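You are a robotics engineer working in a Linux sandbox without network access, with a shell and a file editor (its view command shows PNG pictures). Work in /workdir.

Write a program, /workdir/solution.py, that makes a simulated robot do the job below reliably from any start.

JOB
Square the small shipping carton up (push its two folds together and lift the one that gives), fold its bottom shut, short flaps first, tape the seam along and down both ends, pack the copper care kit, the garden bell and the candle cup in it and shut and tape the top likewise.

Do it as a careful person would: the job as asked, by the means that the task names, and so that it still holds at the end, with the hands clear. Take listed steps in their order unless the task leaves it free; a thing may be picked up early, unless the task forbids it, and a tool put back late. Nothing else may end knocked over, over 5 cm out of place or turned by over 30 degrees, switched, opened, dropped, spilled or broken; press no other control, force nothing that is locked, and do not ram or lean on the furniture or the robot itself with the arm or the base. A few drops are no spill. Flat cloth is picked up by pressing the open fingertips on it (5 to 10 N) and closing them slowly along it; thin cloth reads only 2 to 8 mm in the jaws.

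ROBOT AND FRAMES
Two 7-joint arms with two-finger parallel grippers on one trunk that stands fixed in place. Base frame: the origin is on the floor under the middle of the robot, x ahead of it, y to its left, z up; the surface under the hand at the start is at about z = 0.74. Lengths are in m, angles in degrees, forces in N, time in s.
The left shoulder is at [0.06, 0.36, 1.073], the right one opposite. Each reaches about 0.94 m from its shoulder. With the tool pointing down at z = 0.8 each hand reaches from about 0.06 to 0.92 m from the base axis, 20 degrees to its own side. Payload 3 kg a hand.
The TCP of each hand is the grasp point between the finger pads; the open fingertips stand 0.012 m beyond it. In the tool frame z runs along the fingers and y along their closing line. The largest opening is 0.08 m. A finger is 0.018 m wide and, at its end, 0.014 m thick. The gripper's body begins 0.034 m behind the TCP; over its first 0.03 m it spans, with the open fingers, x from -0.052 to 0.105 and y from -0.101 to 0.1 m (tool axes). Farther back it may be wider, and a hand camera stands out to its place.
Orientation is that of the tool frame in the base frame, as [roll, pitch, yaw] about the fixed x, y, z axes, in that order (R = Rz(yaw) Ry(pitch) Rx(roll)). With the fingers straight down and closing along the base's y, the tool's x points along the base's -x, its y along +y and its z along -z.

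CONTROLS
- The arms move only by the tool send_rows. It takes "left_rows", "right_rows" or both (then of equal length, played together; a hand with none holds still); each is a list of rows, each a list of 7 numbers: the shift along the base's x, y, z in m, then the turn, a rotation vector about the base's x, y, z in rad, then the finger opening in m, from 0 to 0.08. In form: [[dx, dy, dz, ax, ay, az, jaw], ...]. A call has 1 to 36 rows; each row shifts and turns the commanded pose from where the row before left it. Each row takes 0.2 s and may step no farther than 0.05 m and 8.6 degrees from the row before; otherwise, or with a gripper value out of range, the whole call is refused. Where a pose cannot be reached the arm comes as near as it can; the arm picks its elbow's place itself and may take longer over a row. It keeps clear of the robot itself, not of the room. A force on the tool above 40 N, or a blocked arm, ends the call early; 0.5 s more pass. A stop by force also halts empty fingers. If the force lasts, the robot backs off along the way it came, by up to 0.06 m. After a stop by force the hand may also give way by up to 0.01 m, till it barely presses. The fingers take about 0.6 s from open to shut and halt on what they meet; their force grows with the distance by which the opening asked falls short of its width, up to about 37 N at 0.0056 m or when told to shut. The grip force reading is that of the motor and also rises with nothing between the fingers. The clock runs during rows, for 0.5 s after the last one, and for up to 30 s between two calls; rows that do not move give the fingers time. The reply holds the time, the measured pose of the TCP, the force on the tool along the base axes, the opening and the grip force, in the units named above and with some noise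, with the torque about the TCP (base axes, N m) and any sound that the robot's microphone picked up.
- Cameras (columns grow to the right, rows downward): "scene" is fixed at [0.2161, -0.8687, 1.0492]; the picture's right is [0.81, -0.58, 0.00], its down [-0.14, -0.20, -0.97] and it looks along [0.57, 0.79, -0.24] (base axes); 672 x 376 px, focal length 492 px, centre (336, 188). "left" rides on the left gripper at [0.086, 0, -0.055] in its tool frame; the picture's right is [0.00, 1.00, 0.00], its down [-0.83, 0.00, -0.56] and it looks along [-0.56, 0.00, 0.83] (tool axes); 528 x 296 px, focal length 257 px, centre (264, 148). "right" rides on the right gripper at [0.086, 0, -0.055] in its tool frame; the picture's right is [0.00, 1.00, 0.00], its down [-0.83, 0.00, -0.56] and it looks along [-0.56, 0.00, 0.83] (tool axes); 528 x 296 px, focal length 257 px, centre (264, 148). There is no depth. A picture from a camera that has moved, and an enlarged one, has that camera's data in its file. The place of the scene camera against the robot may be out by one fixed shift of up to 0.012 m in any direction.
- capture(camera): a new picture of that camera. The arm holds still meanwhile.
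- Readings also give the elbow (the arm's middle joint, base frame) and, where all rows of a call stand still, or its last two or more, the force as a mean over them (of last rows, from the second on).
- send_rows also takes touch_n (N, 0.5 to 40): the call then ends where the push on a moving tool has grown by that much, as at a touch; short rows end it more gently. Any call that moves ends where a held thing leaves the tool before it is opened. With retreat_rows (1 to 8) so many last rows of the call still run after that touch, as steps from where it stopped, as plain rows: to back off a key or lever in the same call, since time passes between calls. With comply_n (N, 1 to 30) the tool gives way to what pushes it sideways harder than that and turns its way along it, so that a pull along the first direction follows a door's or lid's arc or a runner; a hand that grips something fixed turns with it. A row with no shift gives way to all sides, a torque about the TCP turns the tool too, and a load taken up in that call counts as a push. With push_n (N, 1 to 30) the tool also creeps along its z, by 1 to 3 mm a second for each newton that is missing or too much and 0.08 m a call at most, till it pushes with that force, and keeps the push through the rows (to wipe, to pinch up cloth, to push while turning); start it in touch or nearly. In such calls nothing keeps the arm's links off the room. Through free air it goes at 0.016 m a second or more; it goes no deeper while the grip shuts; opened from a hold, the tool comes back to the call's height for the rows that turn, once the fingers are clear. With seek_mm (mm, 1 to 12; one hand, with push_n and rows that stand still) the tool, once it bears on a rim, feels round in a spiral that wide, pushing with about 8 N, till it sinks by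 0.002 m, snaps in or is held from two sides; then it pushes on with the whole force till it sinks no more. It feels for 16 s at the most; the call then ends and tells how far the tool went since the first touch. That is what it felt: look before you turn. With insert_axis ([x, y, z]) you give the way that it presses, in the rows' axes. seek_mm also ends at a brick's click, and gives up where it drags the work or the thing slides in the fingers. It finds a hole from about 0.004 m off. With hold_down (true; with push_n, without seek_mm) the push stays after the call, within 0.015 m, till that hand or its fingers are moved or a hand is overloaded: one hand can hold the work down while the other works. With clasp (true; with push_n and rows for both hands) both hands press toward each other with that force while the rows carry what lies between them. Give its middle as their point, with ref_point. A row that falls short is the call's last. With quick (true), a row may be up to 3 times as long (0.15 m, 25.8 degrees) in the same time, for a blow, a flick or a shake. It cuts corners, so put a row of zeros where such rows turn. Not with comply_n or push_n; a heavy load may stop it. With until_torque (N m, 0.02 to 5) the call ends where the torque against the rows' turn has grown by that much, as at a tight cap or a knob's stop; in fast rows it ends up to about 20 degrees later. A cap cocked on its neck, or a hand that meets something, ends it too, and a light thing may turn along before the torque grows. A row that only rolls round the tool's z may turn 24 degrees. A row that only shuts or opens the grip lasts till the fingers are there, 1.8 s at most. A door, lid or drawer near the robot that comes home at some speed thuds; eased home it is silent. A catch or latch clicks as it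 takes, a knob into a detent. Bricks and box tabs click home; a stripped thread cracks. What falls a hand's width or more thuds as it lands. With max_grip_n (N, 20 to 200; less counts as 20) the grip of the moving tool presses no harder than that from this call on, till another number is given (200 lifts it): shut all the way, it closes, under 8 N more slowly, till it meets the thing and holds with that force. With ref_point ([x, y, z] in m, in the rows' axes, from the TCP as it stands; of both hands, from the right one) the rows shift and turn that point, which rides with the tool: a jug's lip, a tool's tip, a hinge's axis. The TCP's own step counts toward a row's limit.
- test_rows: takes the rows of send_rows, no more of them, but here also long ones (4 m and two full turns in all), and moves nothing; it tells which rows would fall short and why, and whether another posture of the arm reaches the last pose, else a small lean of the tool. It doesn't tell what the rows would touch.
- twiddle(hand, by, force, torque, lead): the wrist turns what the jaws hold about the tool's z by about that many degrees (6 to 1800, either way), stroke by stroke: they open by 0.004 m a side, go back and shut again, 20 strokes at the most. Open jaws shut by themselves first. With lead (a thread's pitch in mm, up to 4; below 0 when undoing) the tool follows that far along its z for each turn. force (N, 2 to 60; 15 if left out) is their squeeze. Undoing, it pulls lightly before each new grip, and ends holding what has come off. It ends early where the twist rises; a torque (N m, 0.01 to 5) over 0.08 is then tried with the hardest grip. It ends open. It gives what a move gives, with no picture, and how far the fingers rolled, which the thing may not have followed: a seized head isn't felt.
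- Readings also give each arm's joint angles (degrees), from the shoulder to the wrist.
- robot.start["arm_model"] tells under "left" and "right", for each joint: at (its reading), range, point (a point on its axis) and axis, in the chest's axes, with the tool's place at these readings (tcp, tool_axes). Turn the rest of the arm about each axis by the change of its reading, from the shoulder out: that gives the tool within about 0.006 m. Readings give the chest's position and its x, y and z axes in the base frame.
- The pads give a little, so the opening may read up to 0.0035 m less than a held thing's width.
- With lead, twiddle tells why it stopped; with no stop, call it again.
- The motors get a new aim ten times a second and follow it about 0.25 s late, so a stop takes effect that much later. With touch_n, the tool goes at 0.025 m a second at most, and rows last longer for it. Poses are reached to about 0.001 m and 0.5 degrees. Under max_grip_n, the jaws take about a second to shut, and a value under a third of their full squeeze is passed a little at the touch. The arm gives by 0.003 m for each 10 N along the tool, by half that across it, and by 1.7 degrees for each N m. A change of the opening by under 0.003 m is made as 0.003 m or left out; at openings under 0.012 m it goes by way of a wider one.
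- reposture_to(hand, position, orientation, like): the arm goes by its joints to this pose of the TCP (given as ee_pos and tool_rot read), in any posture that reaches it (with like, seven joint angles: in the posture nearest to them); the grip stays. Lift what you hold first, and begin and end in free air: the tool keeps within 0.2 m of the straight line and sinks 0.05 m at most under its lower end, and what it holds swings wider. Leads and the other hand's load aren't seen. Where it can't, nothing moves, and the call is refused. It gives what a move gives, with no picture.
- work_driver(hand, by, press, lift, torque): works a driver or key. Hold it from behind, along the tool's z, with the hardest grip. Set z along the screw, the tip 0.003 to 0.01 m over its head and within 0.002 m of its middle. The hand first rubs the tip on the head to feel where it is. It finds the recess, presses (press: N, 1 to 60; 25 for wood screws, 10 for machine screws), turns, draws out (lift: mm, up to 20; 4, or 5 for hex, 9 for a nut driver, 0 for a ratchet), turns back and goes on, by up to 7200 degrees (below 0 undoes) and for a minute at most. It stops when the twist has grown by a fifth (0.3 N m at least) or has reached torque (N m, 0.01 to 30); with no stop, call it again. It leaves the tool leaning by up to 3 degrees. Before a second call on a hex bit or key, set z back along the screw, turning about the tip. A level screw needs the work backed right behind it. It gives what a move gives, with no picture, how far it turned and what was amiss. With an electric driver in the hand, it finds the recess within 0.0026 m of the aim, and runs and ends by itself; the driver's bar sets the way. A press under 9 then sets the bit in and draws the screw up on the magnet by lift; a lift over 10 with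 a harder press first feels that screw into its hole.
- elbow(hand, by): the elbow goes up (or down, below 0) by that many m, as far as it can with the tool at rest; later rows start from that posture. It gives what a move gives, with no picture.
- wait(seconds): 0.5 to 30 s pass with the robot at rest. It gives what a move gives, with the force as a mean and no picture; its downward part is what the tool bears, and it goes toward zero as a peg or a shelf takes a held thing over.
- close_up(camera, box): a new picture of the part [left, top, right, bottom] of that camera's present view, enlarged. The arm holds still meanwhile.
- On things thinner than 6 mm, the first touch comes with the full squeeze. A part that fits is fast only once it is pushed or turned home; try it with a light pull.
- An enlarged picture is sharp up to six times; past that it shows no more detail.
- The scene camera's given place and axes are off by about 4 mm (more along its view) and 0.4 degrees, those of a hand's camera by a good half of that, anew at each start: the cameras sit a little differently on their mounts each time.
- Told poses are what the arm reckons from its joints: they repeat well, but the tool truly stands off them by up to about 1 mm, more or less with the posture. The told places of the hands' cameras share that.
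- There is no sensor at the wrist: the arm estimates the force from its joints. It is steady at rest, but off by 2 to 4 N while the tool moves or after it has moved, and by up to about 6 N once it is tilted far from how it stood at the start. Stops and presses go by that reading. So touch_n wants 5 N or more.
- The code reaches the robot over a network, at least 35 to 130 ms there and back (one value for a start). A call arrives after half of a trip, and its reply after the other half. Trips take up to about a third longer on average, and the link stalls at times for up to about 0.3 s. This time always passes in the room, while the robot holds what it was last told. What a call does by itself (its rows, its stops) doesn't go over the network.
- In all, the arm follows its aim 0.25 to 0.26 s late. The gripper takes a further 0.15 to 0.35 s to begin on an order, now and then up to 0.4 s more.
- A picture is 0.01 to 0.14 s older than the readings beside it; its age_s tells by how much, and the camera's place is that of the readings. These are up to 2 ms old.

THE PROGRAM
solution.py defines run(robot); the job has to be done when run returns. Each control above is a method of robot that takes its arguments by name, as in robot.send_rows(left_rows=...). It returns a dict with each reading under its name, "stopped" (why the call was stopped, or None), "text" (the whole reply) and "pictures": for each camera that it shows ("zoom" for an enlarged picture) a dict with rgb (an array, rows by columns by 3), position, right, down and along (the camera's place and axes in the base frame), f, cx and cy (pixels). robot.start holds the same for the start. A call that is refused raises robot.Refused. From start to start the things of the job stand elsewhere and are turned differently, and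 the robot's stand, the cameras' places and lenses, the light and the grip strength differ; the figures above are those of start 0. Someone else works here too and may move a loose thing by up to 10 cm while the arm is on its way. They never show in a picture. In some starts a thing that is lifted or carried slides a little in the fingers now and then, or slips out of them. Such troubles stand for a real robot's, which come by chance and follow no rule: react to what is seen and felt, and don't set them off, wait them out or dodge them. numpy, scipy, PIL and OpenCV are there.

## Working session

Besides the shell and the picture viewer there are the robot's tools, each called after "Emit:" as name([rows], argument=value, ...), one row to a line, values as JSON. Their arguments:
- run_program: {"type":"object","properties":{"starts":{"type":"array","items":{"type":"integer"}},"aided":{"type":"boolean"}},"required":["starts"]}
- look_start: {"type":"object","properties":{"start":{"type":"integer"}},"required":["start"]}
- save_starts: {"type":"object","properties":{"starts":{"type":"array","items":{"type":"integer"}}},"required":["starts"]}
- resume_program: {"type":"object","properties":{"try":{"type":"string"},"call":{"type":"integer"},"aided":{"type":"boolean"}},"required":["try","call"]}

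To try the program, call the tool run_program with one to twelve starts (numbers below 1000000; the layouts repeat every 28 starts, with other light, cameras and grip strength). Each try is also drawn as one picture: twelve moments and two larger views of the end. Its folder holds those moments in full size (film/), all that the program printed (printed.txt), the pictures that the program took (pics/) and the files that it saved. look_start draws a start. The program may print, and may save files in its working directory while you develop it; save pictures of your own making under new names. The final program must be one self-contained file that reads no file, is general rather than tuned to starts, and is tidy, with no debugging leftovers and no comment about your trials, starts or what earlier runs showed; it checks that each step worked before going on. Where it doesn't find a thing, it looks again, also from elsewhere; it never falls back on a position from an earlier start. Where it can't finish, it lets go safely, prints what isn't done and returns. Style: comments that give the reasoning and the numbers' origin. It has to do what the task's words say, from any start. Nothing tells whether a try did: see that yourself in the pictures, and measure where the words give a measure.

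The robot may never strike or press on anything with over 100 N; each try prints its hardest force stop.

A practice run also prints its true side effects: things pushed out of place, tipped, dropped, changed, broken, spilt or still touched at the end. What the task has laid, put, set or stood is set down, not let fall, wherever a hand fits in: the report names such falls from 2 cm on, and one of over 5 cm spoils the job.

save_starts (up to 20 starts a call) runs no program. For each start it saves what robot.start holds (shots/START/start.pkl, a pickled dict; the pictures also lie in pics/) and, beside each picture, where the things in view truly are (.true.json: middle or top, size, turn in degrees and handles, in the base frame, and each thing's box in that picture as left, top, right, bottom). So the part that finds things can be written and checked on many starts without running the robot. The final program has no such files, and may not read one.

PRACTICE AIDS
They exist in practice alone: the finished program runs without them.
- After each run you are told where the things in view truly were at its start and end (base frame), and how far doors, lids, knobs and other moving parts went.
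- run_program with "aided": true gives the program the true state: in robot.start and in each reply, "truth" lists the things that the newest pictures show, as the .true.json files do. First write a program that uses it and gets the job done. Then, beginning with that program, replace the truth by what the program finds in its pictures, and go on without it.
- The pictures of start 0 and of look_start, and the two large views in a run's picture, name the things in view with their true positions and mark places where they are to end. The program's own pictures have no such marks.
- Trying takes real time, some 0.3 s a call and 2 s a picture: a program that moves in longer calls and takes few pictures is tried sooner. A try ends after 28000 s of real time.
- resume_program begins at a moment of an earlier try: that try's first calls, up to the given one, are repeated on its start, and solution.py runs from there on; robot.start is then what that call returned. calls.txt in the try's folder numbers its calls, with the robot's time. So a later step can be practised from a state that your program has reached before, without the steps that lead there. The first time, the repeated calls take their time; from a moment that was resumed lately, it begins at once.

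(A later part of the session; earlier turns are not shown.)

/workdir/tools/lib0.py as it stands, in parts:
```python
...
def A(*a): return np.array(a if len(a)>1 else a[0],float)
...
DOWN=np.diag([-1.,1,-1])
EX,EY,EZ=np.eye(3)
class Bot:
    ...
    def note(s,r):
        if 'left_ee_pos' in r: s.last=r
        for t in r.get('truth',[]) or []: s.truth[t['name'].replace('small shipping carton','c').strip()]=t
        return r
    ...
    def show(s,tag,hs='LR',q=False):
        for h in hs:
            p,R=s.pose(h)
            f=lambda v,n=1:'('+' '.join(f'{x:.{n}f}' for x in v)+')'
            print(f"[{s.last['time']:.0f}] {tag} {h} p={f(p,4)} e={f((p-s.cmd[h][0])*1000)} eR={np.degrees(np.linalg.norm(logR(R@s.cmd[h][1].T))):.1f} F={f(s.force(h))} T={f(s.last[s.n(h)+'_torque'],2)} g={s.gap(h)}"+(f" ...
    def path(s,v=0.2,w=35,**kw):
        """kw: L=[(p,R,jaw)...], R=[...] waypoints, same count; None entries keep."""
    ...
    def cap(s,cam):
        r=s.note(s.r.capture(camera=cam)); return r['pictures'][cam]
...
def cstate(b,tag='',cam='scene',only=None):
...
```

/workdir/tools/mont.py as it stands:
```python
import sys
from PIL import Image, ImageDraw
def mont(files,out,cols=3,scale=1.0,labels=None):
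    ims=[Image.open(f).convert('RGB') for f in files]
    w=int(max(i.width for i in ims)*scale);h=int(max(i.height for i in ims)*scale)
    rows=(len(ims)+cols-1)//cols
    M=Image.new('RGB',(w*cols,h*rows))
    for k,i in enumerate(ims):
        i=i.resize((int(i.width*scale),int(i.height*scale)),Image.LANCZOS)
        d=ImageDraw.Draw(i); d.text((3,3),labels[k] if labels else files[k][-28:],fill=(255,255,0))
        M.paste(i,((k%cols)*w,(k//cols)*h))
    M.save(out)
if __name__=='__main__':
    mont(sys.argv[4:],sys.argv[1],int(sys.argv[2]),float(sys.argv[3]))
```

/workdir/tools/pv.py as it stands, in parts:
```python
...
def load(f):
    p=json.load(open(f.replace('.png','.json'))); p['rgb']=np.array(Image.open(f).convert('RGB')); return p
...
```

```bash
cd /workdir; for f in ex/e13.py ex/e14.py ex/e15.py ex/e17.py; do echo "#### $f"; cat $f; done; cat tools/mk.sh tools/last.sh; cat tools/kin.py tools/k2.py
```

```text
#### ex/e13.py
def run(robot):
    b=Bot(robot); cstate(b,'0',only='left wall')
    P,a,l=cframe(b); th=np.radians(b.truth['c left wall']['now'])
    h0=0.108; c0=P(0,-0.075/np.tan(th),0.0786)
    Rs={};offs={}
    for h,sg in (('L',1),('R',-1)):
        Rs[h]=rot(a,-sg*75)@frame(-EZ,x=sg*l); offs[h]=-a*0.02+EZ*(h0-0.0786)-l*(h0-0.0786)/np.tan(th)
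    def pose(h,c,Q,gap): sg=1 if h=='L' else -1; return (tcp(c+Q@(offs[h]+l*sg*(0.1136+gap)),Q@Rs[h]),Q@Rs[h],0.03)
    def both(seq,**k): return b.path(**{h:[pose(h,*s) for s in seq] for h in 'LR'},**k)
    I=np.eye(3)
    both([(c0+EZ*0.1,I,0.04),(c0,I,0.015)]); b.show('pre',q=True)
    both([(c0,I,-0.0035)],v=0.02); b.show('clasp'); cstate(b,'clasp',only='left wall')
    c1=A(0.68,-0.1,0.74+0.1305)
    both([(c0+EZ*0.04,I,-0.0035)]+[(c1+EZ*0.035,rot(l,t),-0.0035) for t in (30,60,90)],v=0.1,w=25); b.show('turned',q=True); cstate(b,'turned',only='left wall')
    Q=rot(l,90)
    both([(c1+EZ*0.001,Q,-0.0035)],v=0.04); b.show('down')
    both([(c1+EZ*0.001,Q,0.02)],v=0.03); cstate(b,'free')
    b.path(L=[(b.cmd['L'][0]+EY*0.05+EZ*0.15,)],R=[(b.cmd['R'][0]-EY*0.05+EZ*0.15,)])
    b.path(L=[(A(0.6,0.15,1.1),DOWN)],R=[(A(0.6,-0.35,1.1),DOWN)]); b.show('end',q=True); cstate(b,'end'); print(b.truth['c inside'])
#### ex/e14.py
def run(robot):
    b=Bot(robot); cstate(b,'0')
    C=(A(b.truth['c left wall']['centre'])+A(b.truth['c right wall']['centre']))/2; l=EY; s=EX
    zs=C[2]+0.052
    def pose(h,i,u,tilt=45):
        sg=1 if h=='L' else -1
        R=rot(s,-sg*(90-tilt))@frame(-EZ,x=sg*l)
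        p=A(C[0],C[1],zs+u)+l*sg*(0.11-i)
        return p-R@A(0.009,0,0.012),R,0.06
    def both(seq,**k): return b.path(**{h:[pose(h,*x) for x in seq] for h in 'LR'},**k)
    both([(-0.05,0.1),(-0.03,0.035)]); b.show('pre',q=True)
    for i,u in ((0,0.035),(0.016,0.025),(0.016,0.005),(0.016,-0.005),(0.016,-0.012),(0.016,-0.016)):
        both([(i,u)],v=0.03); b.show((i,u)); cstate(b,(i,u))
    b.cap('left')
    both([(0.016,0.02),(-0.03,0.05)],v=0.04); cstate(b,'rel')
#### ex/e15.py
def run(robot):
    b=Bot(robot); cstate(b,'0')
    C=(A(b.truth['c left wall']['centre'])+A(b.truth['c right wall']['centre']))/2
    b.path(L=[(A(0.62,0.2,1.1),)],R=[(A(0.7,-0.25,1.1),)])
    off=A(0.0768,0,0.118); R0=rot(EZ,90)@DOWN
    b.go('R',C+off+EZ*0.05,R0,0.04); b.go('R',C+off,v=0.08); b.go('R',jaw=0); b.show('pinch','R',True)
    C1=A(0.68,-0.12,C[2])
    b.path(R=[(C+(C1-C)*t/90+rot(EZ,-t)@off,rot(EZ,-t)@R0) for t in (15,30,45,60,75,90)],v=0.1,w=25); b.go('R',jaw=0.04); b.go('R',b.cmd['R'][0]+EZ*0.06); cstate(b,'yawed')
    C=(A(b.truth['c left wall']['centre'])+A(b.truth['c right wall']['centre']))/2; print(C)
    zs=C[2]+0.0555; l=EY; s=EX
    def pose(h,i,u,tilt=45):
        sg=1 if h=='L' else -1
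        R=rot(s,-sg*(90-tilt))@frame(-EZ,x=sg*l)
        p=A(C[0],C[1],zs+u)+l*sg*(0.075-i)
        return p-R@A(0.009,0,0.012),R,0.06
    def both(seq,**k): return b.path(**{h:[pose(h,*x) for x in seq] for h in 'LR'},**k)
    both([(-0.06,0.12),(-0.03,0.05)]); b.show('pre',q=True)
    for i,u in ((-0.005,0.05),(0.01,0.048),(0.025,0.04),(0.045,0.025),(0.05,0.003)):
        both([(i,u)],v=0.03); b.show((i,u)); cstate(b,(i,u),only='bottom')
    both([(0.045,0.025),(0.01,0.05),(-0.03,0.07)],v=0.04); cstate(b,'rel')
#### ex/e17.py
def run(robot):
    b=Bot(robot); cstate(b,'0',only='bottom')
    C=(A(b.truth['c left wall']['centre'])+A(b.truth['c right wall']['centre']))/2; print(C)
    zs=C[2]+0.0555; l=EY; s=EX
    def pose(h,i,u,tilt=45,jaw=0.06):
        sg=1 if h=='L' else -1
        R=rot(s,-sg*(90-tilt))@frame(-EZ,x=sg*l)
        p=A(C[0],C[1],zs+u)+l*sg*(0.075-i)
        return p-R@A(0.009,0,0.012),R,jaw
    def both(seq,**k): return b.path(**{h:[pose(h,*x) for x in seq] for h in 'LR'},**k)
    RA=rot(s,30)@frame(-EZ,x=l)
    def pa(y,u): return tcp(A(C[0],C[1]+y,zs+u),RA),RA,0.08
    b.path(R=[pa(0.025,0.1)],L=[pose('L',-0.04,0.04,10)]); b.show('pre',q=True)
    b.path(R=[pa(0.025,0.04)]); b.path(R=[pa(0.025,-0.006)],v=0.04); b.show('press','R'); cstate(b,'press',only='bottom')
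    for i,u in ((0,0.035),(0.016,0.03)):
        b.path(L=[pose('L',i,u,10)],v=0.03); b.show((i,u)); cstate(b,(i,u),only='bottom')
    b.path(R=[pa(0.012,0.01),pa(0.0,0.1)],v=0.06); b.show('out'); cstate(b,'out',only='bottom')
    b.path(L=[pose('L',0.03,0.03,30),pose('L',0.05,0.003,45)],v=0.05); b.show('L90','L'); cstate(b,'L90',only='bottom')
    b.path(R=[pose('R',-0.04,0.13,90),pose('R',-0.03,0.05)]); b.show('preR','R',True)
    b.path(R=[pose('R',*x) for x in ((0.01,0.048),(0.025,0.04),(0.045,0.025),(0.05,0.003))],v=0.05); b.show('R90'); cstate(b,'R90',only='bottom')
    b.note(robot.wait(seconds=5))
    both([(0.045,0.025),(0.02,0.05),(-0.02,0.12)],v=0.06); cstate(b,'rel')
    RS=rot(EY,-30)@DOWN
    def ps(x,u): return A(C[0]+x,C[1],zs+u)-RS@A(0.009,0,0.012),RS,0.08
    b.path(R=[(A(0.65,-0.45,1.1),DOWN)],L=[ps(-0.07,0.1)]); b.show('preS','L',True)
    b.path(L=[ps(-0.07,0.001)],v=0.05); b.show('S','L'); cstate(b,'S')
#!/bin/bash
cd /workdir; cat tools/lib0.py "$@" > solution.py; python3 -m py_compile solution.py
#!/bin/bash
# montage of the pictures of the last run: cols scale [pattern]
cd /workdir; d=$(ls -d runs/* | tail -1); python3 tools/mont.py v/a.png ${1:-3} ${2:-0.8} $(ls $d/pics/*${3}*.png | grep -v /000_)
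import numpy as np,pickle
from scipy.spatial.transform import Rotation as Rot
from scipy.optimize import least_squares
def rod(a,t):
    x,y,z=a;K=np.array([[0,-z,y],[z,0,-x],[-y,x,0]]);return np.eye(3)+np.sin(t)*K+(1-np.cos(t))*K@K
class Arm:
    def __init__(s,m,chest=(0,0,1.073)):
        s.at=np.radians(m['at']);s.lim=np.radians(m['range']);s.pt=np.array(m['point'])+chest
        s.ax=np.array(m['axis']);s.ax/=np.linalg.norm(s.ax,axis=1)[:,None]
        s.tcp=np.array(m['tcp'])+chest;s.R=Rot.from_matrix(np.array(m['tool_axes']).T).as_matrix()
    def fk(s,q):
        R=np.eye(3);t=np.zeros(3);P=[];Ax=[]
        for i in range(7):
            P.append(R@s.pt[i]+t);Ax.append(R@s.ax[i])
            Ri=rod(s.ax[i],q[i]-s.at[i]);t=R@(s.pt[i]-Ri@s.pt[i])+t;R=R@Ri
        return R@s.tcp+t,R@s.R,np.array(P),np.array(Ax)
    def ik(s,p,R,q0,it=60,null=0.1):
        q=q0.copy();mid=s.lim.mean(1);half=(s.lim[:,1]-s.lim[:,0])/2
        for k in range(it):
            pp,RR,P,Ax=s.fk(q)
            e=np.r_[p-pp,0.3*Rot.from_matrix(R@RR.T).as_rotvec()]
            if np.linalg.norm(e)<2e-4 and k>3:break
            J=np.vstack([np.cross(Ax,pp-P).T,0.3*Ax.T])
            Jp=J.T@np.linalg.inv(J@J.T+1e-4*np.eye(6))
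            u=(q-mid)/half
            dq=Jp@e+(np.eye(7)-Jp@J)@(-null*u**5)
            n=np.abs(dq).max()
            if n>0.3:dq*=0.3/n
            q=np.clip(q+dq,s.lim[:,0]+0.01,s.lim[:,1]-0.01)
        return q,np.linalg.norm(e)
    def best(s,p,R,n=12,seed=0):
        rng=np.random.default_rng(seed);out=[]
        for k in range(n):
            q0=s.at if k==0 else s.at+rng.normal(0,1,7)*[.5,.4,.7,.4,1.2,.7,1.5]
            q0=np.clip(q0,s.lim[:,0]+.1,s.lim[:,1]-.1)
            q,e=s.ik(p,R,q0)
            if e<1e-3:
                m=np.minimum(q-s.lim[:,0],s.lim[:,1]-q).min();out.append((np.degrees(m),np.degrees(q)))
        out.sort(key=lambda x:-x[0]);return out
st=pickle.load(open('/workdir/shots/0/start.pkl','rb'))
ARM={'L':Arm(st['arm_model']['left']),'R':Arm(st['arm_model']['right'])}
if __name__=='__main__':
    np.set_printoptions(precision=4,suppress=True)
    print(ARM['R'].fk(np.radians([-19.4,38.4,-7,85.2,4.5,57.2,-28.5]))[:2])
    for h in 'LR':
        print(ARM[h].fk(np.radians([0,0,0,90,0,90,0])))
import sys; sys.path.insert(0,'tools')
from kin import *
from lib0 import *
def track(h,poses,q0=None):
    arm=ARM[h]; q=arm.at.copy() if q0 is None else q0; out=[]
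    p0,R0=arm.fk(q)[:2]
    for p,R in poses:
        n=20; dr=logR(R@R0.T); bad=0
        for i in range(1,n+1):
            q,e=arm.ik(p0+(p-p0)*i/n,rv(dr*i/n)@R0,q,it=15,null=0.03); bad=max(bad,e)
        p0,R0=p,R
        m=np.degrees(np.minimum(q-arm.lim[:,0],arm.lim[:,1]-q).min())
        print('  ',h,p.round(2),f'err {bad*1000:.0f} margin {m:.0f}',np.degrees(q).round().astype(int),'wrist',arm.fk(q)[2][5].round(2))
    return q
if __name__=='__main__':
  for cy in (-0.1,-0.22):
    for beta in (15,):
      for h,sg in (('L',1),('R',-1)):
        c0=A(0.69,cy,0.818); c1=A(0.68,cy,0.89)
        R0=rot(EX,-sg*(90-beta))@frame(-EZ,x=sg*EY); off=A(-0.03,sg*0.125,0.03)
        poses=[(c0+off+EZ*0.1,frame(-EZ,x=sg*EY)),(c0+off,R0)]
        for t in (30,60,90):
            Q=rot(EY,t); poses.append((c1+EZ*0.03+Q@off,Q@R0))
        print(R0.round(2).tolist()); track(h,poses)
```

View /workdir/runs/028_start20/film.png

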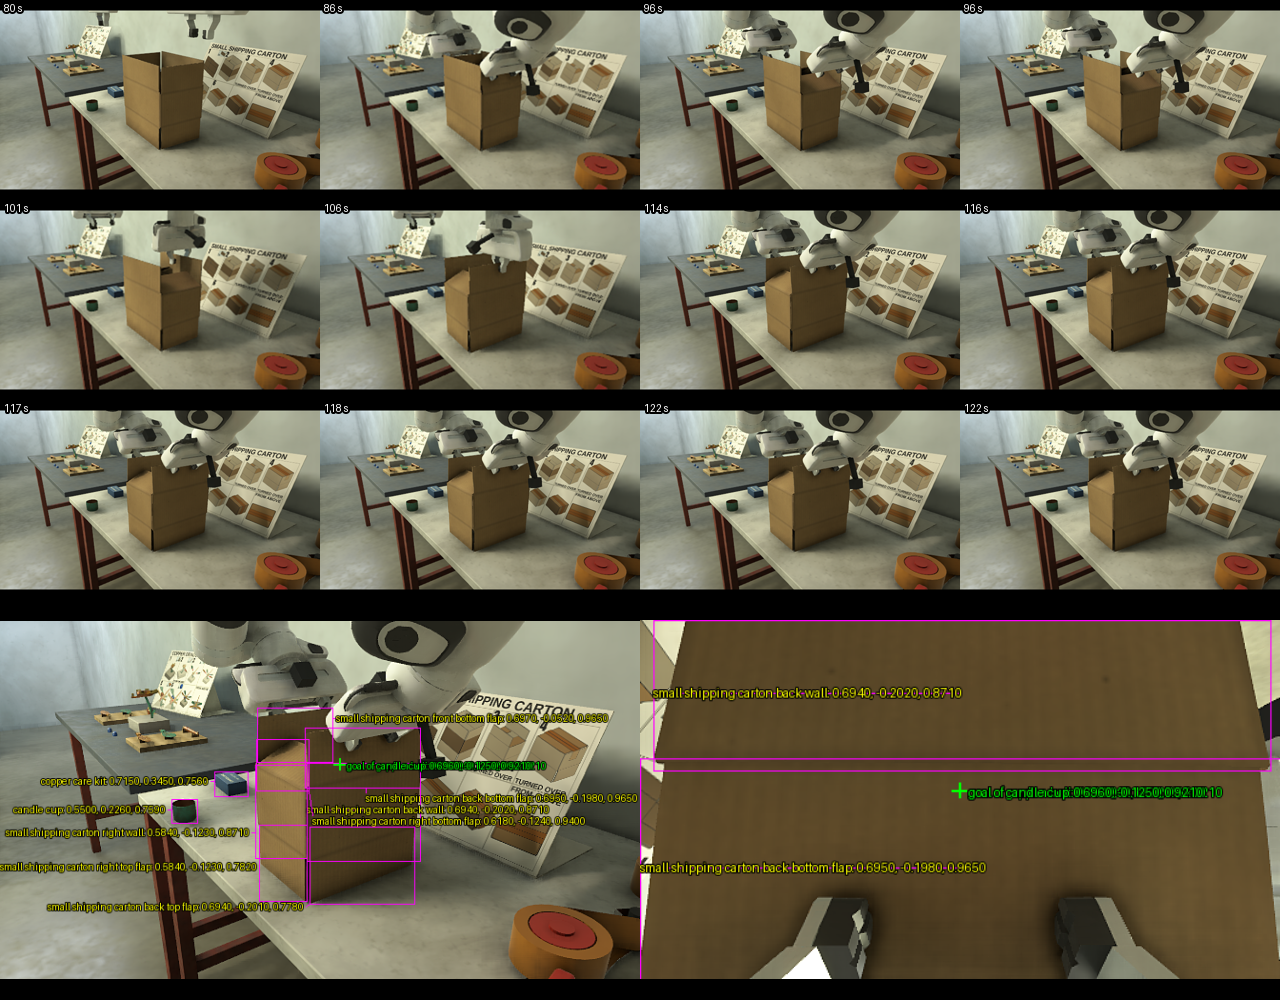

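```bash
cd /workdir; cat runs/030_start20/printed.txt; cat shots/20/pics/000_scene.true.json | python3 -c "
import json,sys
d=json.load(sys.stdin)
for t in (d if isinstance(d,list) else d.get('things',d)): print(t)"
```

```text
  <0> c=[0.687, -0.044, 0.871] yaw=180.0 tilt=90 bbf=0.1 fbf=0.2 lbf=65.8 rbf=63.6 
[ 0.6835 -0.1205  0.871 ]
[112] pre L p=(0.6829 0.0059 0.9773) e=(-0.6 1.1 -0.1) eR=0.4 F=(-2.3 5.2 -1.4) T=(-0.55 0.33 0.55) g=0.0599 q=(-36 65 70 103 40 33 -118)
[112] pre R p=(0.6830 -0.0931 1.0429) e=(-0.5 0.6 1.5) eR=0.3 F=(0.3 0.4 1.2) T=(-0.16 -0.17 -0.28) g=0.0799 q=(20 20 -4 100 37 56 87)
[115] press R p=(0.6836 -0.0934 0.9369) e=(0.1 0.3 1.5) eR=0.3 F=(0.2 1.3 6.0) T=(-0.18 -0.04 -0.21) g=0.0797
  <press> c=[0.687, -0.043, 0.871] yaw=180.0 tilt=90 bbf=0.0 fbf=-0.0 lbf=92.7 rbf=93.2 
[117] (0, 0.035) L p=(0.6834 -0.0336 0.9727) e=(-0.1 1.6 0.3) eR=0.5 F=(-0.9 6.6 0.9) T=(-0.69 0.37 0.42) g=0.0599
[117] (0, 0.035) R p=(0.6833 -0.0943 0.9367) e=(-0.2 -0.6 1.3) eR=0.2 F=(0.3 -0.1 5.4) T=(-0.24 -0.01 -0.23) g=0.0797
  <(0, 0.035)> c=[0.687, -0.044, 0.871] yaw=180.0 tilt=90 bbf=0.0 fbf=5.2 lbf=92.9 rbf=93.4 
[118] (0.016, 0.03) L p=(0.6838 -0.0482 0.9691) e=(0.3 3.0 1.7) eR=0.3 F=(1.1 8.7 5.8) T=(-0.39 0.54 0.19) g=0.0599
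[118] (0.016, 0.03) R p=(0.6837 -0.0948 0.9369) e=(0.2 -1.1 1.5) eR=0.3 F=(0.7 -1.4 5.0) T=(-0.37 -0.15 -0.36) g=0.0799
  <(0.016, 0.03)> c=[0.687, -0.055, 0.871] yaw=180.0 tilt=90 bbf=0.0 fbf=9.7 lbf=92.6 rbf=93.2 
[121] out L p=(0.6832 -0.0501 0.9673) e=(-0.3 1.1 -0.1) eR=0.4 F=(0.8 3.3 1.0) T=(-0.30 0.40 0.15) g=0.0599
[121] out R p=(0.6836 -0.1187 1.0417) e=(0.1 0.0 0.3) eR=0.3 F=(1.0 1.1 0.5) T=(-0.11 -0.04 -0.38) g=0.0799
  <out> c=[0.687, -0.066, 0.871] yaw=-180.0 tilt=90 bbf=0.0 fbf=1.0 lbf=79.1 rbf=63.7 
[123] L90 L p=(0.6830 -0.0917 0.9443) e=(-0.5 1.7 -0.0) eR=0.5 F=(-0.8 4.5 1.5) T=(-0.57 0.19 0.39) g=0.0599
  <L90> c=[0.686, -0.108, 0.871] yaw=-180.0 tilt=90 bbf=0.0 fbf=1.2 lbf=67.5 rbf=63.5 
   NOTE right hand out of reach, approached as far as the arm can: row 9 (row 9: joint 7 at its end (1 is at the shoulder); short by 0.005 m and 8.0 degrees)
[127] preR R p=(0.6823 -0.1505 1.0501) e=(0.0 0.0 0.0) eR=0.0 F=(0.4 1.1 0.7) T=(-0.19 -0.05 -0.23) g=0.0599 q=(82 70 -98 107 95 90 119)
   NOTE right hand out of reach, approached as far as the arm can: row 1 (row 1: joint 7 at its end (1 is at the shoulder); short by 0.003 m and 7.0 degrees)
[127] R90 L p=(0.6833 -0.0923 0.9442) e=(-0.2 1.1 -0.1) eR=0.4 F=(-1.7 4.2 0.9) T=(-0.51 0.09 0.05) g=0.0599
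[127] R90 R p=(0.6818 -0.1506 1.0494) e=(0.0 0.0 0.0) eR=0.0 F=(1.2 2.2 1.1) T=(-0.24 0.03 -0.38) g=0.0599
  <R90> c=[0.686, -0.109, 0.871] yaw=-180.0 tilt=90 bbf=0.0 fbf=1.2 lbf=67.5 rbf=63.5 
   NOTE right hand out of reach, approached as far as the arm can: row 1 (row 1: joint 7 at its end (1 is at the shoulder); short by 0.004 m and 7.0 degrees)
  <rel> c=[0.686, -0.109, 0.871] yaw=-180.0 tilt=90 bbf=0.0 btf=1.8 bw=92.3 fbf=1.2 lbf=67.5 lw=87.7 rbf=63.5 rtf=0.0 rw=87.7 
[139] preS L p=(0.6167 -0.1194 1.0420) e=(1.4 1.1 0.6) eR=0.3 F=(-0.7 1.0 0.5) T=(0.12 -0.04 -0.19) g=0.0799 q=(79 31 -41 98 -2 36 47)
STOPPED stopped in row 7 (left hand): the force on the tool passed its limit at 47 N (the readings
[141] S L p=(0.6172 -0.1238 1.0143) e=(0.0 0.0 0.0) eR=0.0 F=(-1.7 2.7 5.3) T=(-0.40 0.16 -0.30) g=0.0799
  <S> c=[0.659, -0.153, 0.871] yaw=-166.0 tilt=90 bbf=0.0 btf=0.9 bw=91.7 fbf=1.7 lbf=65.8 lw=88.3 rbf=63.4 rtf=0.0 rw=88.3 
{'name': 'small shipping carton', 'centre': [0.69, -0.075, 0.742], 'size': [0.22, 0.111, 0.004], 'yaw': -90.0, 'tilt': 0, 'foot_top_z': [0.74, 0.743]}
{'name': 'copper care kit', 'centre': [0.715, 0.345, 0.756], 'size': [0.092, 0.05, 0.032], 'yaw': 86.0, 'tilt': 0, 'foot_top_z': [0.74, 0.772], 'box': [225, 158, 260, 184]}
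{'name': 'small shipping carton inside', 'top': [0.64, -0.075, 0.818], 'size': [0.208, 0.138], 'yaw': -90.0}
{'name': 'garden bell', 'centre': [0.826, 0.197, 0.765], 'size': [0.053, 0.053, 0.051], 'yaw': -48.0, 'tilt': 0, 'foot_top_z': [0.74, 0.791], 'box': [303, 165, 325, 189]}
{'name': 'candle cup', 'centre': [0.55, 0.226, 0.759], 'size': [0.049, 0.048, 0.038], 'yaw': -122.0, 'tilt': 0, 'foot_top_z': [0.74, 0.778], 'box': [180, 187, 207, 212]}
{'name': 'small shipping carton back bottom flap', 'centre': [0.596, -0.225, 0.751], 'handles': [[0.566, -0.261, 0.751]], 'moves': 'turns', 'axis': [0.0, -1.0, 0.0], 'pivot': [0.634, -0.225, 0.751], 'now': 0.0, 'shut_open': [90.0, 0.0], 'box': [280, 258, 413, 348]}
{'name': 'small shipping carton right bottom flap', 'centre': [0.6, -0.26, 0.744], 'handles': [[0.57, -0.236, 0.744]], 'moves': 'turns', 'axis': [0.0, 1.0, -0.03], 'pivot': [0.638, -0.26, 0.744], 'now': -0.0, 'shut_open': [90.0, 0.0], 'box': [307, 297, 414, 350]}
{'name': 'small shipping carton front bottom flap', 'centre': [0.596, -0.075, 0.742], 'handles': [[0.566, -0.039, 0.742]], 'moves': 'turns', 'axis': [0.0, 1.0, 0.0], 'pivot': [0.634, -0.075, 0.742], 'now': 0.0, 'shut_open': [90.0, 0.0], 'box': [239, 240, 316, 298]}
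{'name': 'small shipping carton back wall', 'centre': [0.69, -0.225, 0.751], 'moves': 'turns', 'axis': [-1.0, 0.0, 0.0], 'pivot': [0.69, -0.335, 0.749], 'now': 178.0, 'shut_open': [90.0, 0.0], 'box': [319, 239, 473, 327]}
{'name': 'small shipping carton left bottom flap', 'centre': [0.6, -0.04, 0.748], 'handles': [[0.57, -0.064, 0.749]], 'moves': 'turns', 'axis': [0.0, -1.0, 0.03], 'pivot': [0.638, -0.04, 0.748], 'now': 0.0, 'shut_open': [90.0, 0.0], 'box': [241, 228, 321, 271]}
{'name': 'small shipping carton right wall', 'centre': [0.69, -0.26, 0.744], 'moves': 'turns', 'axis': [-1.0, 0.0, 0.0], 'pivot': [0.69, -0.185, 0.743], 'now': 2.0, 'shut_open': [90.0, 0.0], 'box': [415, 300, 471, 328]}
{'name': 'small shipping carton left wall', 'centre': [0.69, -0.04, 0.748], 'moves': 'turns', 'axis': [-1.0, 0.0, 0.0], 'pivot': [0.69, -0.115, 0.749], 'now': 2.0, 'shut_open': [90.0, 0.0], 'box': [277, 214, 371, 257]}
{'name': 'small shipping carton back top flap', 'centre': [0.784, -0.225, 0.751], 'handles': [[0.814, -0.225, 0.751]], 'moves': 'turns', 'axis': [0.0, 1.0, 0.0], 'pivot': [0.746, -0.225, 0.751], 'now': 0.0, 'shut_open': [90.0, 0.0], 'box': [374, 229, 504, 296]}
{'name': 'small shipping carton right top flap', 'centre': [0.78, -0.26, 0.744], 'handles': [[0.81, -0.26, 0.744]], 'moves': 'turns', 'axis': [0.0, -1.0, 0.03], 'pivot': [0.742, -0.26, 0.744], 'now': -0.0, 'shut_open': [90.0, 0.0], 'box': [473, 282, 502, 298]}
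{'name': 'small shipping carton front top flap', 'centre': [0.784, -0.075, 0.742], 'handles': [[0.814, -0.075, 0.742]], 'moves': 'turns', 'axis': [0.0, -1.0, 0.0], 'pivot': [0.746, -0.075, 0.742], 'now': 0.0, 'shut_open': [90.0, 0.0]}
{'name': 'small shipping carton left top flap', 'centre': [0.78, -0.04, 0.748], 'handles': [[0.81, -0.04, 0.748]], 'moves': 'turns', 'axis': [0.0, 1.0, -0.03], 'pivot': [0.742, -0.04, 0.748], 'now': 0.0, 'shut_open': [90.0, 0.0], 'box': [324, 205, 402, 239]}
```

```bash
cd /workdir; ls v runs/003_start0/pics runs/004_start0/pics runs/005_start0/pics | head -80; cat ex/e16.py; cat runs/029_start20/printed.txt
```

```text
runs/003_start0/pics:
000_left.json
000_left.png
000_right.json
000_right.png
000_scene.json
000_scene.png
001_zoom.json
001_zoom.png
002_zoom.json
002_zoom.png
003_zoom.json
003_zoom.png
004_zoom.json
004_zoom.png
005_zoom.json
005_zoom.png
006_zoom.json
006_zoom.png
008_right.json
008_right.png
009_zoom.json
009_zoom.png
011_zoom.json
011_zoom.png

runs/004_start0/pics:
000_left.json
000_left.png
000_right.json
000_right.png
000_scene.json
000_scene.png
002_right.json
002_right.png
003_zoom.json
003_zoom.png
005_right.json
005_right.png
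006_zoom.json
006_zoom.png
009_right.json
009_right.png
010_zoom.json
010_zoom.png
012_right.json
012_right.png
013_zoom.json
013_zoom.png
016_right.json
016_right.png
017_zoom.json
017_zoom.png
019_right.json
019_right.png
022_right.json
022_right.png
023_zoom.json
023_zoom.png
025_right.json
025_right.png
026_zoom.json
026_zoom.png

runs/005_start0/pics:
000_left.json
000_left.png
000_right.json
000_right.png
000_scene.json
000_scene.png
002_right.json
002_right.png
007_right.json
007_right.png
010_zoom.json
010_zoom.png
012_zoom.json
012_zoom.png
014_zoom.json
def run(robot):
    b=Bot(robot)
    C=A(0.68,-0.1,0.871); l=EY; s=EX
    zs=C[2]+0.052
    def pose(h,i,u,tilt=45):
        sg=1 if h=='L' else -1
        R=rot(s,-sg*(90-tilt))@frame(-EZ,x=sg*l)
        p=A(C[0],C[1],zs+u)+l*sg*(0.11-i)
        return p-R@A(0.009,0,0.012),R,0.06
    def both(seq,**k): return b.path(**{h:[pose(h,*x) for x in seq] for h in 'LR'},**k)
    for T,i,u,tilt in ((10,0.02,-0.018,45),(30,0.02,-0.018,45),(1,0.018,-0.026,55),(1,0.014,-0.030,65),(30,0.014,-0.030,65)):
        both([(0.02,-0.005,tilt),(i,u,tilt)],v=0.05); b.note(robot.wait(seconds=T)); b.show((T,i,u,tilt)); cstate(b,'held',only='t bottom')
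        both([(0.02,-0.005,tilt),(0.02,0.02,45)],v=0.05); cstate(b,'rel',only='t bottom')
[104] (10, 0.02, -0.018, 45) L p=(0.6806 -0.0072 0.9206) e=(0.6 0.7 0.8) eR=0.1 F=(-1.3 3.8 10.2) T=(-0.76 0.08 0.20) g=0.0599
[104] (10, 0.02, -0.018, 45) R p=(0.6803 -0.1940 0.9208) e=(0.3 -1.9 1.0) eR=0.2 F=(1.9 0.1 11.6) T=(0.05 0.16 -0.20) g=0.0599
  <held> c=[0.603, -0.101, 0.871] yaw=-90.0 tilt=90 fbf=0.2 lbf=133.2 rbf=132.9 
  <rel> c=[0.602, -0.1, 0.903] yaw=-90.0 tilt=90 fbf=0.2 lbf=131.6 rbf=131.0 
[138] (30, 0.02, -0.018, 45) L p=(0.6808 -0.0067 0.9209) e=(0.8 1.2 1.1) eR=0.1 F=(-1.2 4.0 10.5) T=(-0.50 0.12 0.22) g=0.0599
[138] (30, 0.02, -0.018, 45) R p=(0.6804 -0.1933 0.9208) e=(0.4 -1.2 1.0) eR=0.2 F=(0.3 0.2 12.0) T=(-0.02 0.26 -0.23) g=0.0599
  <held> c=[0.603, -0.1, 0.871] yaw=-90.0 tilt=90 fbf=0.2 lbf=133.3 rbf=133.0 
  <rel> c=[0.603, -0.1, 0.904] yaw=-90.0 tilt=90 fbf=0.2 lbf=131.6 rbf=131.2 
[144] (1, 0.018, -0.026, 55) L p=(0.6841 -0.0046 0.9210) e=(4.1 3.9 9.0) eR=5.4 F=(0.5 9.0 17.9) T=(-3.63 0.59 -0.22) g=0.0599
[144] (1, 0.018, -0.026, 55) R p=(0.6832 -0.1964 0.9210) e=(3.2 -4.9 9.0) eR=6.4 F=(0.3 -7.3 23.3) T=(3.37 0.38 0.10) g=0.0599
  <held> c=[0.606, -0.101, 0.871] yaw=-90.0 tilt=90 fbf=0.3 lbf=139.2 rbf=138.2 
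  <rel> c=[0.609, -0.103, 0.874] yaw=-89.0 tilt=87 fbf=-0.1 lbf=85.3 rbf=84.9 
STOPPED stopped in row 4 (left hand): the force on the tool passed its limit at 43 N (the readings
[149] (1, 0.014, -0.03, 65) L p=(0.6872 0.0032 0.9407) e=(0.0 0.7 -0.1) eR=0.7 F=(-1.0 4.5 2.0) T=(-0.53 0.08 0.12) g=0.0599
[149] (1, 0.014, -0.03, 65) R p=(0.6858 -0.2067 0.9416) e=(-0.8 2.4 -1.1) eR=0.7 F=(0.2 0.0 0.9) T=(-0.01 -0.04 -0.32) g=0.0599
  <held> c=[0.611, -0.102, 0.872] yaw=-90.0 tilt=90 fbf=0.2 lbf=83.3 rbf=82.8 
STOPPED stopped in row 4 (right hand): the force on the tool passed its limit at 44 N (the reading
  <rel> c=[0.609, -0.101, 0.871] yaw=-90.0 tilt=90 fbf=0.2 lbf=84.5 rbf=82.9 
STOPPED stopped in row 4 (left hand): the force on the tool passed its limit at 42 N (the readings
[182] (30, 0.014, -0.03, 65) L p=(0.6886 0.0053 0.9402) e=(0.6 0.3 -0.1) eR=0.3 F=(-0.6 3.8 1.8) T=(-0.35 0.11 0.20) g=0.0599
[182] (30, 0.014, -0.03, 65) R p=(0.6861 -0.2073 0.9405) e=(0.7 -0.3 0.0) eR=0.3 F=(0.0 -0.4 1.4) T=(-0.07 -0.20 -0.36) g=0.0599
  <held> c=[0.609, -0.101, 0.871] yaw=-90.0 tilt=90 fbf=0.2 lbf=84.0 rbf=82.8 
  <rel> c=[0.602, -0.1, 0.884] yaw=-89.0 tilt=91 fbf=-0.6 lbf=83.2 rbf=82.8 
```

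```bash
cd /workdir; python3 tools/mont.py v/a.png 2 1.0 runs/003_start0/pics/00[1-6]_zoom.png
```

```text
(no output)
```

View /workdir/v/a.png

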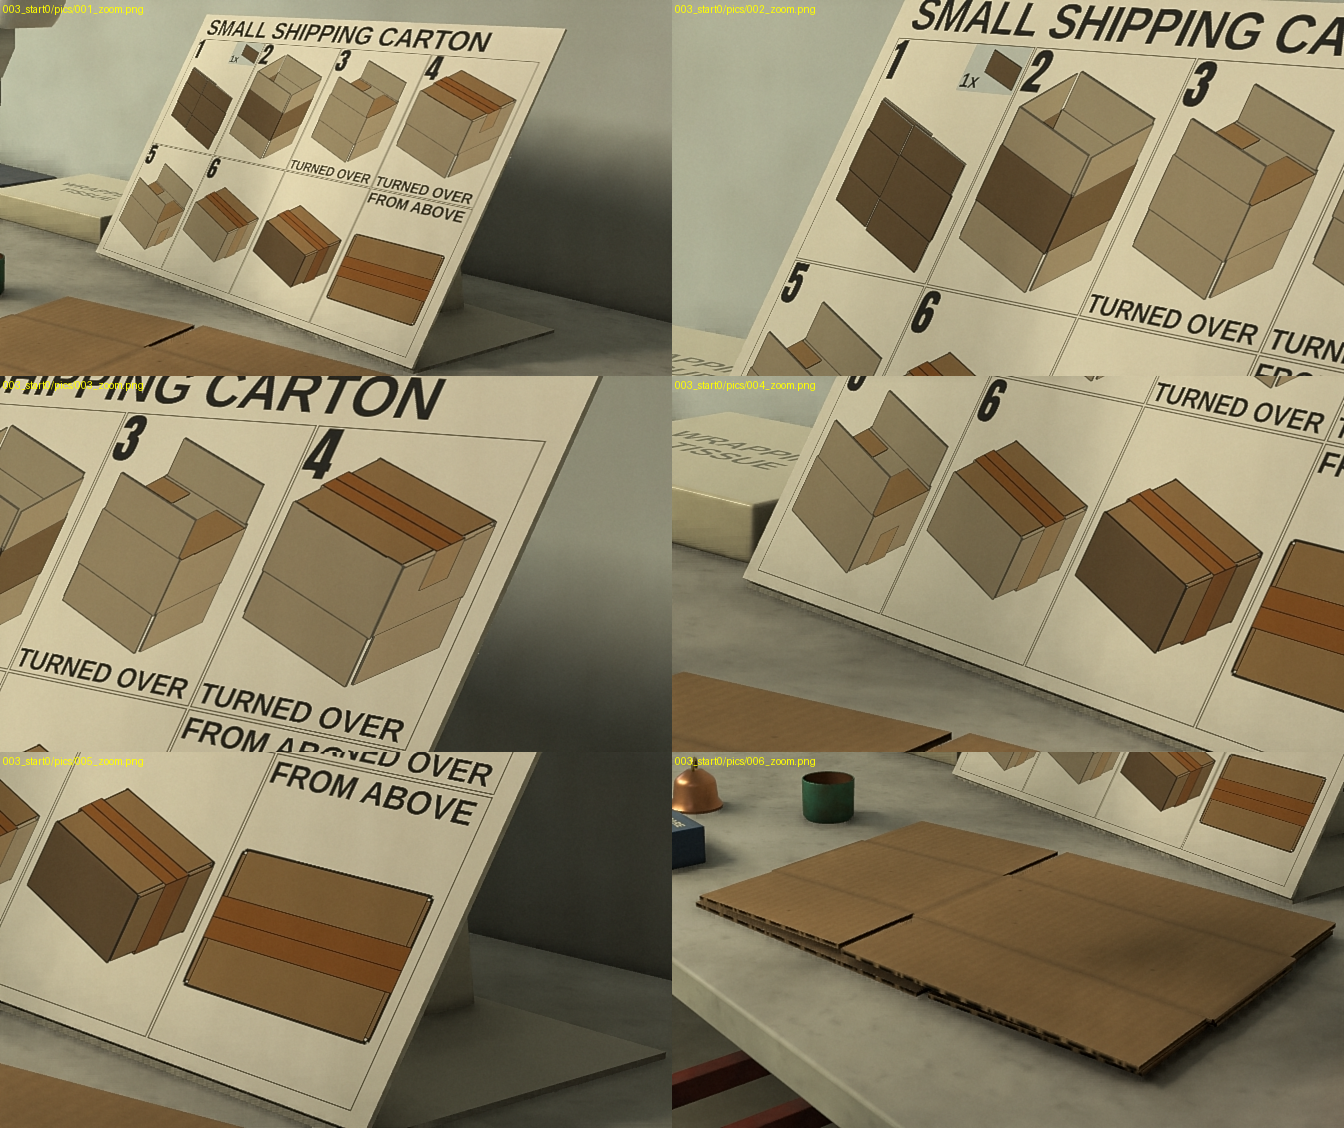

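```bash
cd /workdir; cat > ex/e18.py <<'E'
def run(robot):
    b=Bot(robot); cstate(b,'0',only='bottom')
    C=(A(b.truth['c left wall']['centre'])+A(b.truth['c right wall']['centre']))/2; l=EY; s=EX
    zs=C[2]+0.052
    def pose(h,d,u,jaw=0.08):
        sg=1 if h=='L' else -1
        return A(C[0],C[1],zs+u+0.012)+l*sg*(0.11-d+jaw/2),DOWN,jaw
    def both(seq,**k): return b.path(**{h:[pose(h,*x) for x in seq] for h in 'LR'},**k)
    both([(-0.035,0.1),(-0.035,0.055)]); b.show('pre',q=True)
    for x in ((0,0.055),(0.03,0.04),(0.03,0.0),(0.03,-0.02),(0.025,-0.036),(0.018,-0.036,0.04),(0.012,-0.036,0.025),(0.008,-0.036,0.014)):
        both([x],v=0.04); b.show(x); cstate(b,x,only='t bottom')
    b.cap('left')
    both([(0.025,-0.036,0.06),(0.03,0.05)],v=0.06); cstate(b,'rel',only='bottom')
    b.note(robot.wait(seconds=10)); cstate(b,'rel10',only='bottom')
E
tools/mk.sh ex/e18.py
```

```text
(no output)
```

Emit:
resume_program(try="026_start20", call=37, aided=true)

```text
start 20: the program ran to its end; ended at 108 s after 23 calls; force stops 0; side effects: none; picture: runs/031_start20/film.png
truly, at the start (base frame, m): small shipping carton middle [0.69, -0.075, 0.742], turned -90.0 degrees; copper care kit middle [0.715, 0.345, 0.756], turned 86.0 degrees; small shipping carton inside top [0.64, -0.075, 0.818], turned -90.0 degrees; garden bell middle [0.826, 0.197, 0.765], turned -48.0 degrees; candle cup middle [0.55, 0.226, 0.759], turned -122.0 degrees; small shipping carton back bottom flap middle [0.596, -0.225, 0.751], turned to 0.0 degrees (shut 90.0, open 0.0); small shipping carton right bottom flap middle [0.6, -0.26, 0.744], turned to -0.0 degrees (shut 90.0, open 0.0); small shipping carton front bottom flap middle [0.596, -0.075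, 0.742], turned to 0.0 degrees (shut 90.0, open 0.0); small shipping carton back wall middle [0.69, -0.225, 0.751], turned to 178.0 degrees (shut 90.0, open 0.0); small shipping carton left bottom flap middle [0.6, -0.04, 0.748], turned to 0.0 degrees (shut 90.0, open 0.0); small shipping carton right wall middle [0.69, -0.26, 0.744], turned to 2.0 degrees (shut 90.0, open 0.0); small shipping carton left wall middle [0.69, -0.04, 0.748], turned to 2.0 degrees (shut 90.0, open 0.0); small shipping carton back top flap middle [0.784, -0.225, 0.751], turned to 0.0 degrees (shut 90.0, open 0.0); small shipping carton right top flap middle [0.78, -0.26, 0.744], turned to -0.0 degrees (shut 90.0, open 0.0); small shipping carton front top flap middle [0.784, -0.075, 0.742], turned to 0.0 degrees (shut 90.0, open 0.0); small shipping carton left top flap middle [0.78, -0.04, 0.748], turned to 0.0 degrees (shut 90.0, open 0.0)
truly, at the end (base frame, m): small shipping carton middle [0.606, -0.097, 0.871], turned -93.0 degrees; copper care kit middle [0.715, 0.345, 0.756], turned 86.0 degrees; small shipping carton inside top [0.683, -0.102, 0.921], turned -93.0 degrees; garden bell middle [0.826, 0.197, 0.765], turned -48.0 degrees; candle cup middle [0.55, 0.226, 0.759], turned -122.0 degrees; small shipping carton right bottom flap middle [0.68, -0.181, 0.912], turned to 107.1 degrees (shut 90.0, open 0.0); small shipping carton left bottom flap middle [0.686, -0.03, 0.912], turned to 106.5 degrees (shut 90.0, open 0.0); small shipping carton right wall middle [0.676, -0.217, 0.871], turned to 87.3 degrees (shut 90.0, open 0.0); small shipping carton left wall middle [0.69, 0.006, 0.871], turned to 87.3 degrees (shut 90.0, open 0.0); small shipping carton back bottom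 flap middle [0.759, -0.114, 0.965], turned to 0.0 degrees (shut 90.0, open 0.0); small shipping carton front bottom flap middle [0.607, -0.097, 0.965], turned to 0.8 degrees (shut 90.0, open 0.0); small shipping carton back wall middle [0.759, -0.114, 0.871], turned to 92.7 degrees (shut 90.0, open 0.0); small shipping carton right top flap middle [0.676, -0.217, 0.782], turned to 0.0 degrees (shut 90.0, open 0.0); small shipping carton left top flap middle [0.69, 0.006, 0.782], turned to -0.0 degrees (shut 90.0, open 0.0); small shipping carton back top flap middle [0.758, -0.114, 0.778], turned to 0.9 degrees (shut 90.0, open 0.0); small shipping carton front top flap middle [0.606, -0.097, 0.778], turned to 0.4 degrees (shut 90.0, open 0.0)
truly, parts that move: small shipping carton back bottom flap turns from 90 (shut) to 0 (open) degrees: 0 at the start, 0 to 0 on the way, 0 at the end; small shipping carton right bottom flap turns from 90 (shut) to 0 (open) degrees: -0 at the start, -0 to 172 on the way, 107.1 at the end; small shipping carton front bottom flap turns from 90 (shut) to 0 (open) degrees: 0 at the start, 0 to 1.7 on the way, 0.8 at the end; small shipping carton back wall turns from 90 (shut) to 0 (open) degrees: 178 at the start, 90.1 to 178 on the way, 92.7 at the end; small shipping carton left bottom flap turns from 90 (shut) to 0 (open) degrees: 0 at the start, 0 to 167.5 on the way, 106.5 at the end; small shipping carton right wall turns from 90 (shut) to 0 (open) degrees: 2 at the start, 2 to 89.9 on the way, 87.3 at the end; small shipping carton left wall turns from 90 (shut) to 0 (open) degrees: 2 at the start, 2 to 89.9 on the way, 87.3 at the end; small shipping carton back top flap turns from 90 (shut) to 0 (open) degrees: 0 at the start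, 0 to 1.2 on the way, 0.9 at the end
 0.0213 0.9748) e=(0.1 1.3 -0.2) eR=0.4 F=(-1.6 7.8 3.6) T=(-0.41 -0.14 -0.04) g=0.0787
[86] (0.03, 0.04) R p=(0.6802 -0.2220 0.9745) e=(0.2 -2.0 -0.5) eR=0.3 F=(-0.1 -4.1 1.2) T=(-0.14 -0.16 -0.14) g=0.079
  <(0.03, 0.04)> c=[0.604, -0.098, 0.871] yaw=-90.0 tilt=90 fbf=0.2 lbf=50.8 rbf=49.5 
[88] (0.03, 0.0) L p=(0.6798 0.0169 0.9399) e=(-0.2 -3.1 4.9) eR=0.7 F=(-1.9 0.0 10.3) T=(-0.48 0.39 0.01) g=0.0799
[88] (0.03, 0.0) R p=(0.6807 -0.2177 0.9376) e=(0.7 2.3 2.6) eR=0.4 F=(-0.8 2.8 5.7) T=(0.13 -0.11 -0.26) g=0.0799
  <(0.03, 0.0)> c=[0.604, -0.098, 0.871] yaw=-90.0 tilt=90 fbf=0.8 lbf=86.3 rbf=89.2 
[89] (0.03, -0.02) L p=(0.6800 0.0187 0.9184) e=(0.0 -1.3 3.4) eR=0.5 F=(-2.2 1.4 5.1) T=(-0.25 -0.13 0.00) g=0.0796
[89] (0.03, -0.02) R p=(0.6807 -0.2187 0.9174) e=(0.7 1.3 2.4) eR=0.3 F=(-1.2 0.8 6.3) T=(0.02 -0.12 -0.15) g=0.0799
  <(0.03, -0.02)> c=[0.604, -0.098, 0.871] yaw=-90.0 tilt=90 fbf=1.5 lbf=119.6 rbf=121.2 
[90] (0.025, -0.036) L p=(0.6793 0.0232 0.9003) e=(-0.7 -1.8 1.3) eR=0.4 F=(-2.1 -0.4 4.0) T=(-0.25 -0.29 0.01) g=0.0799
[90] (0.025, -0.036) R p=(0.6804 -0.2225 0.9009) e=(0.4 2.5 1.9) eR=0.2 F=(-0.6 3.4 5.3) T=(-0.01 -0.10 -0.29) g=0.0799
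  <(0.025, -0.036)> c=[0.604, -0.098, 0.871] yaw=-90.0 tilt=90 fbf=1.5 lbf=141.3 rbf=142.6 
[92] (0.018, -0.036, 0.04) L p=(0.6809 0.0128 0.8991) e=(0.9 0.8 0.1) eR=1.1 F=(-1.4 5.8 4.8) T=(-0.69 -0.21 -0.31) g=0.0401
[92] (0.018, -0.036, 0.04) R p=(0.6810 -0.2131 0.8991) e=(1.0 -1.1 0.1) eR=1.1 F=(-0.2 -2.4 1.4) T=(0.29 -0.06 0.27) g=0.0405
  <(0.018, -0.036, 0.04)> c=[0.605, -0.096, 0.871] yaw=-91.0 tilt=90 fbf=1.4 lbf=150.4 rbf=157.8 
[93] (0.012, -0.036, 0.025) L p=(0.6802 0.0115 0.8989) e=(0.2 1.0 -0.1) eR=1.7 F=(-1.4 7.0 4.2) T=(-0.82 0.05 -0.55) g=0.0259
[93] (0.012, -0.036, 0.025) R p=(0.6804 -0.2121 0.8988) e=(0.4 -1.6 -0.2) eR=1.6 F=(-0.2 -3.7 1.6) T=(0.43 -0.15 0.31) g=0.025
  <(0.012, -0.036, 0.025)> c=[0.604, -0.096, 0.871] yaw=-91.0 tilt=90 fbf=1.5 lbf=158.8 rbf=166.3 
[95] (0.008, -0.036, 0.014) L p=(0.6803 0.0111 0.8987) e=(0.3 2.1 -0.3) eR=1.9 F=(-0.6 8.6 3.0) T=(-1.14 0.15 -0.78) g=0.0146
[95] (0.008, -0.036, 0.014) R p=(0.6805 -0.2113 0.8988) e=(0.5 -2.3 -0.2) eR=1.8 F=(-0.3 -6.4 0.7) T=(0.64 -0.11 0.43) g=0.0149
  <(0.008, -0.036, 0.014)> c=[0.605, -0.096, 0.871] yaw=-91.0 tilt=90 fbf=1.7 lbf=167.5 rbf=172.0 
  <rel> c=[0.606, -0.097, 0.871] yaw=-93.0 tilt=90 bbf=0.0 fbf=0.8 lbf=106.5 rbf=107.1 
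  <rel10> c=[0.606, -0.097, 0.871] yaw=-93.0 tilt=90 bbf=0.0 fbf=0.8 lbf=106.5 rbf=107.1
```

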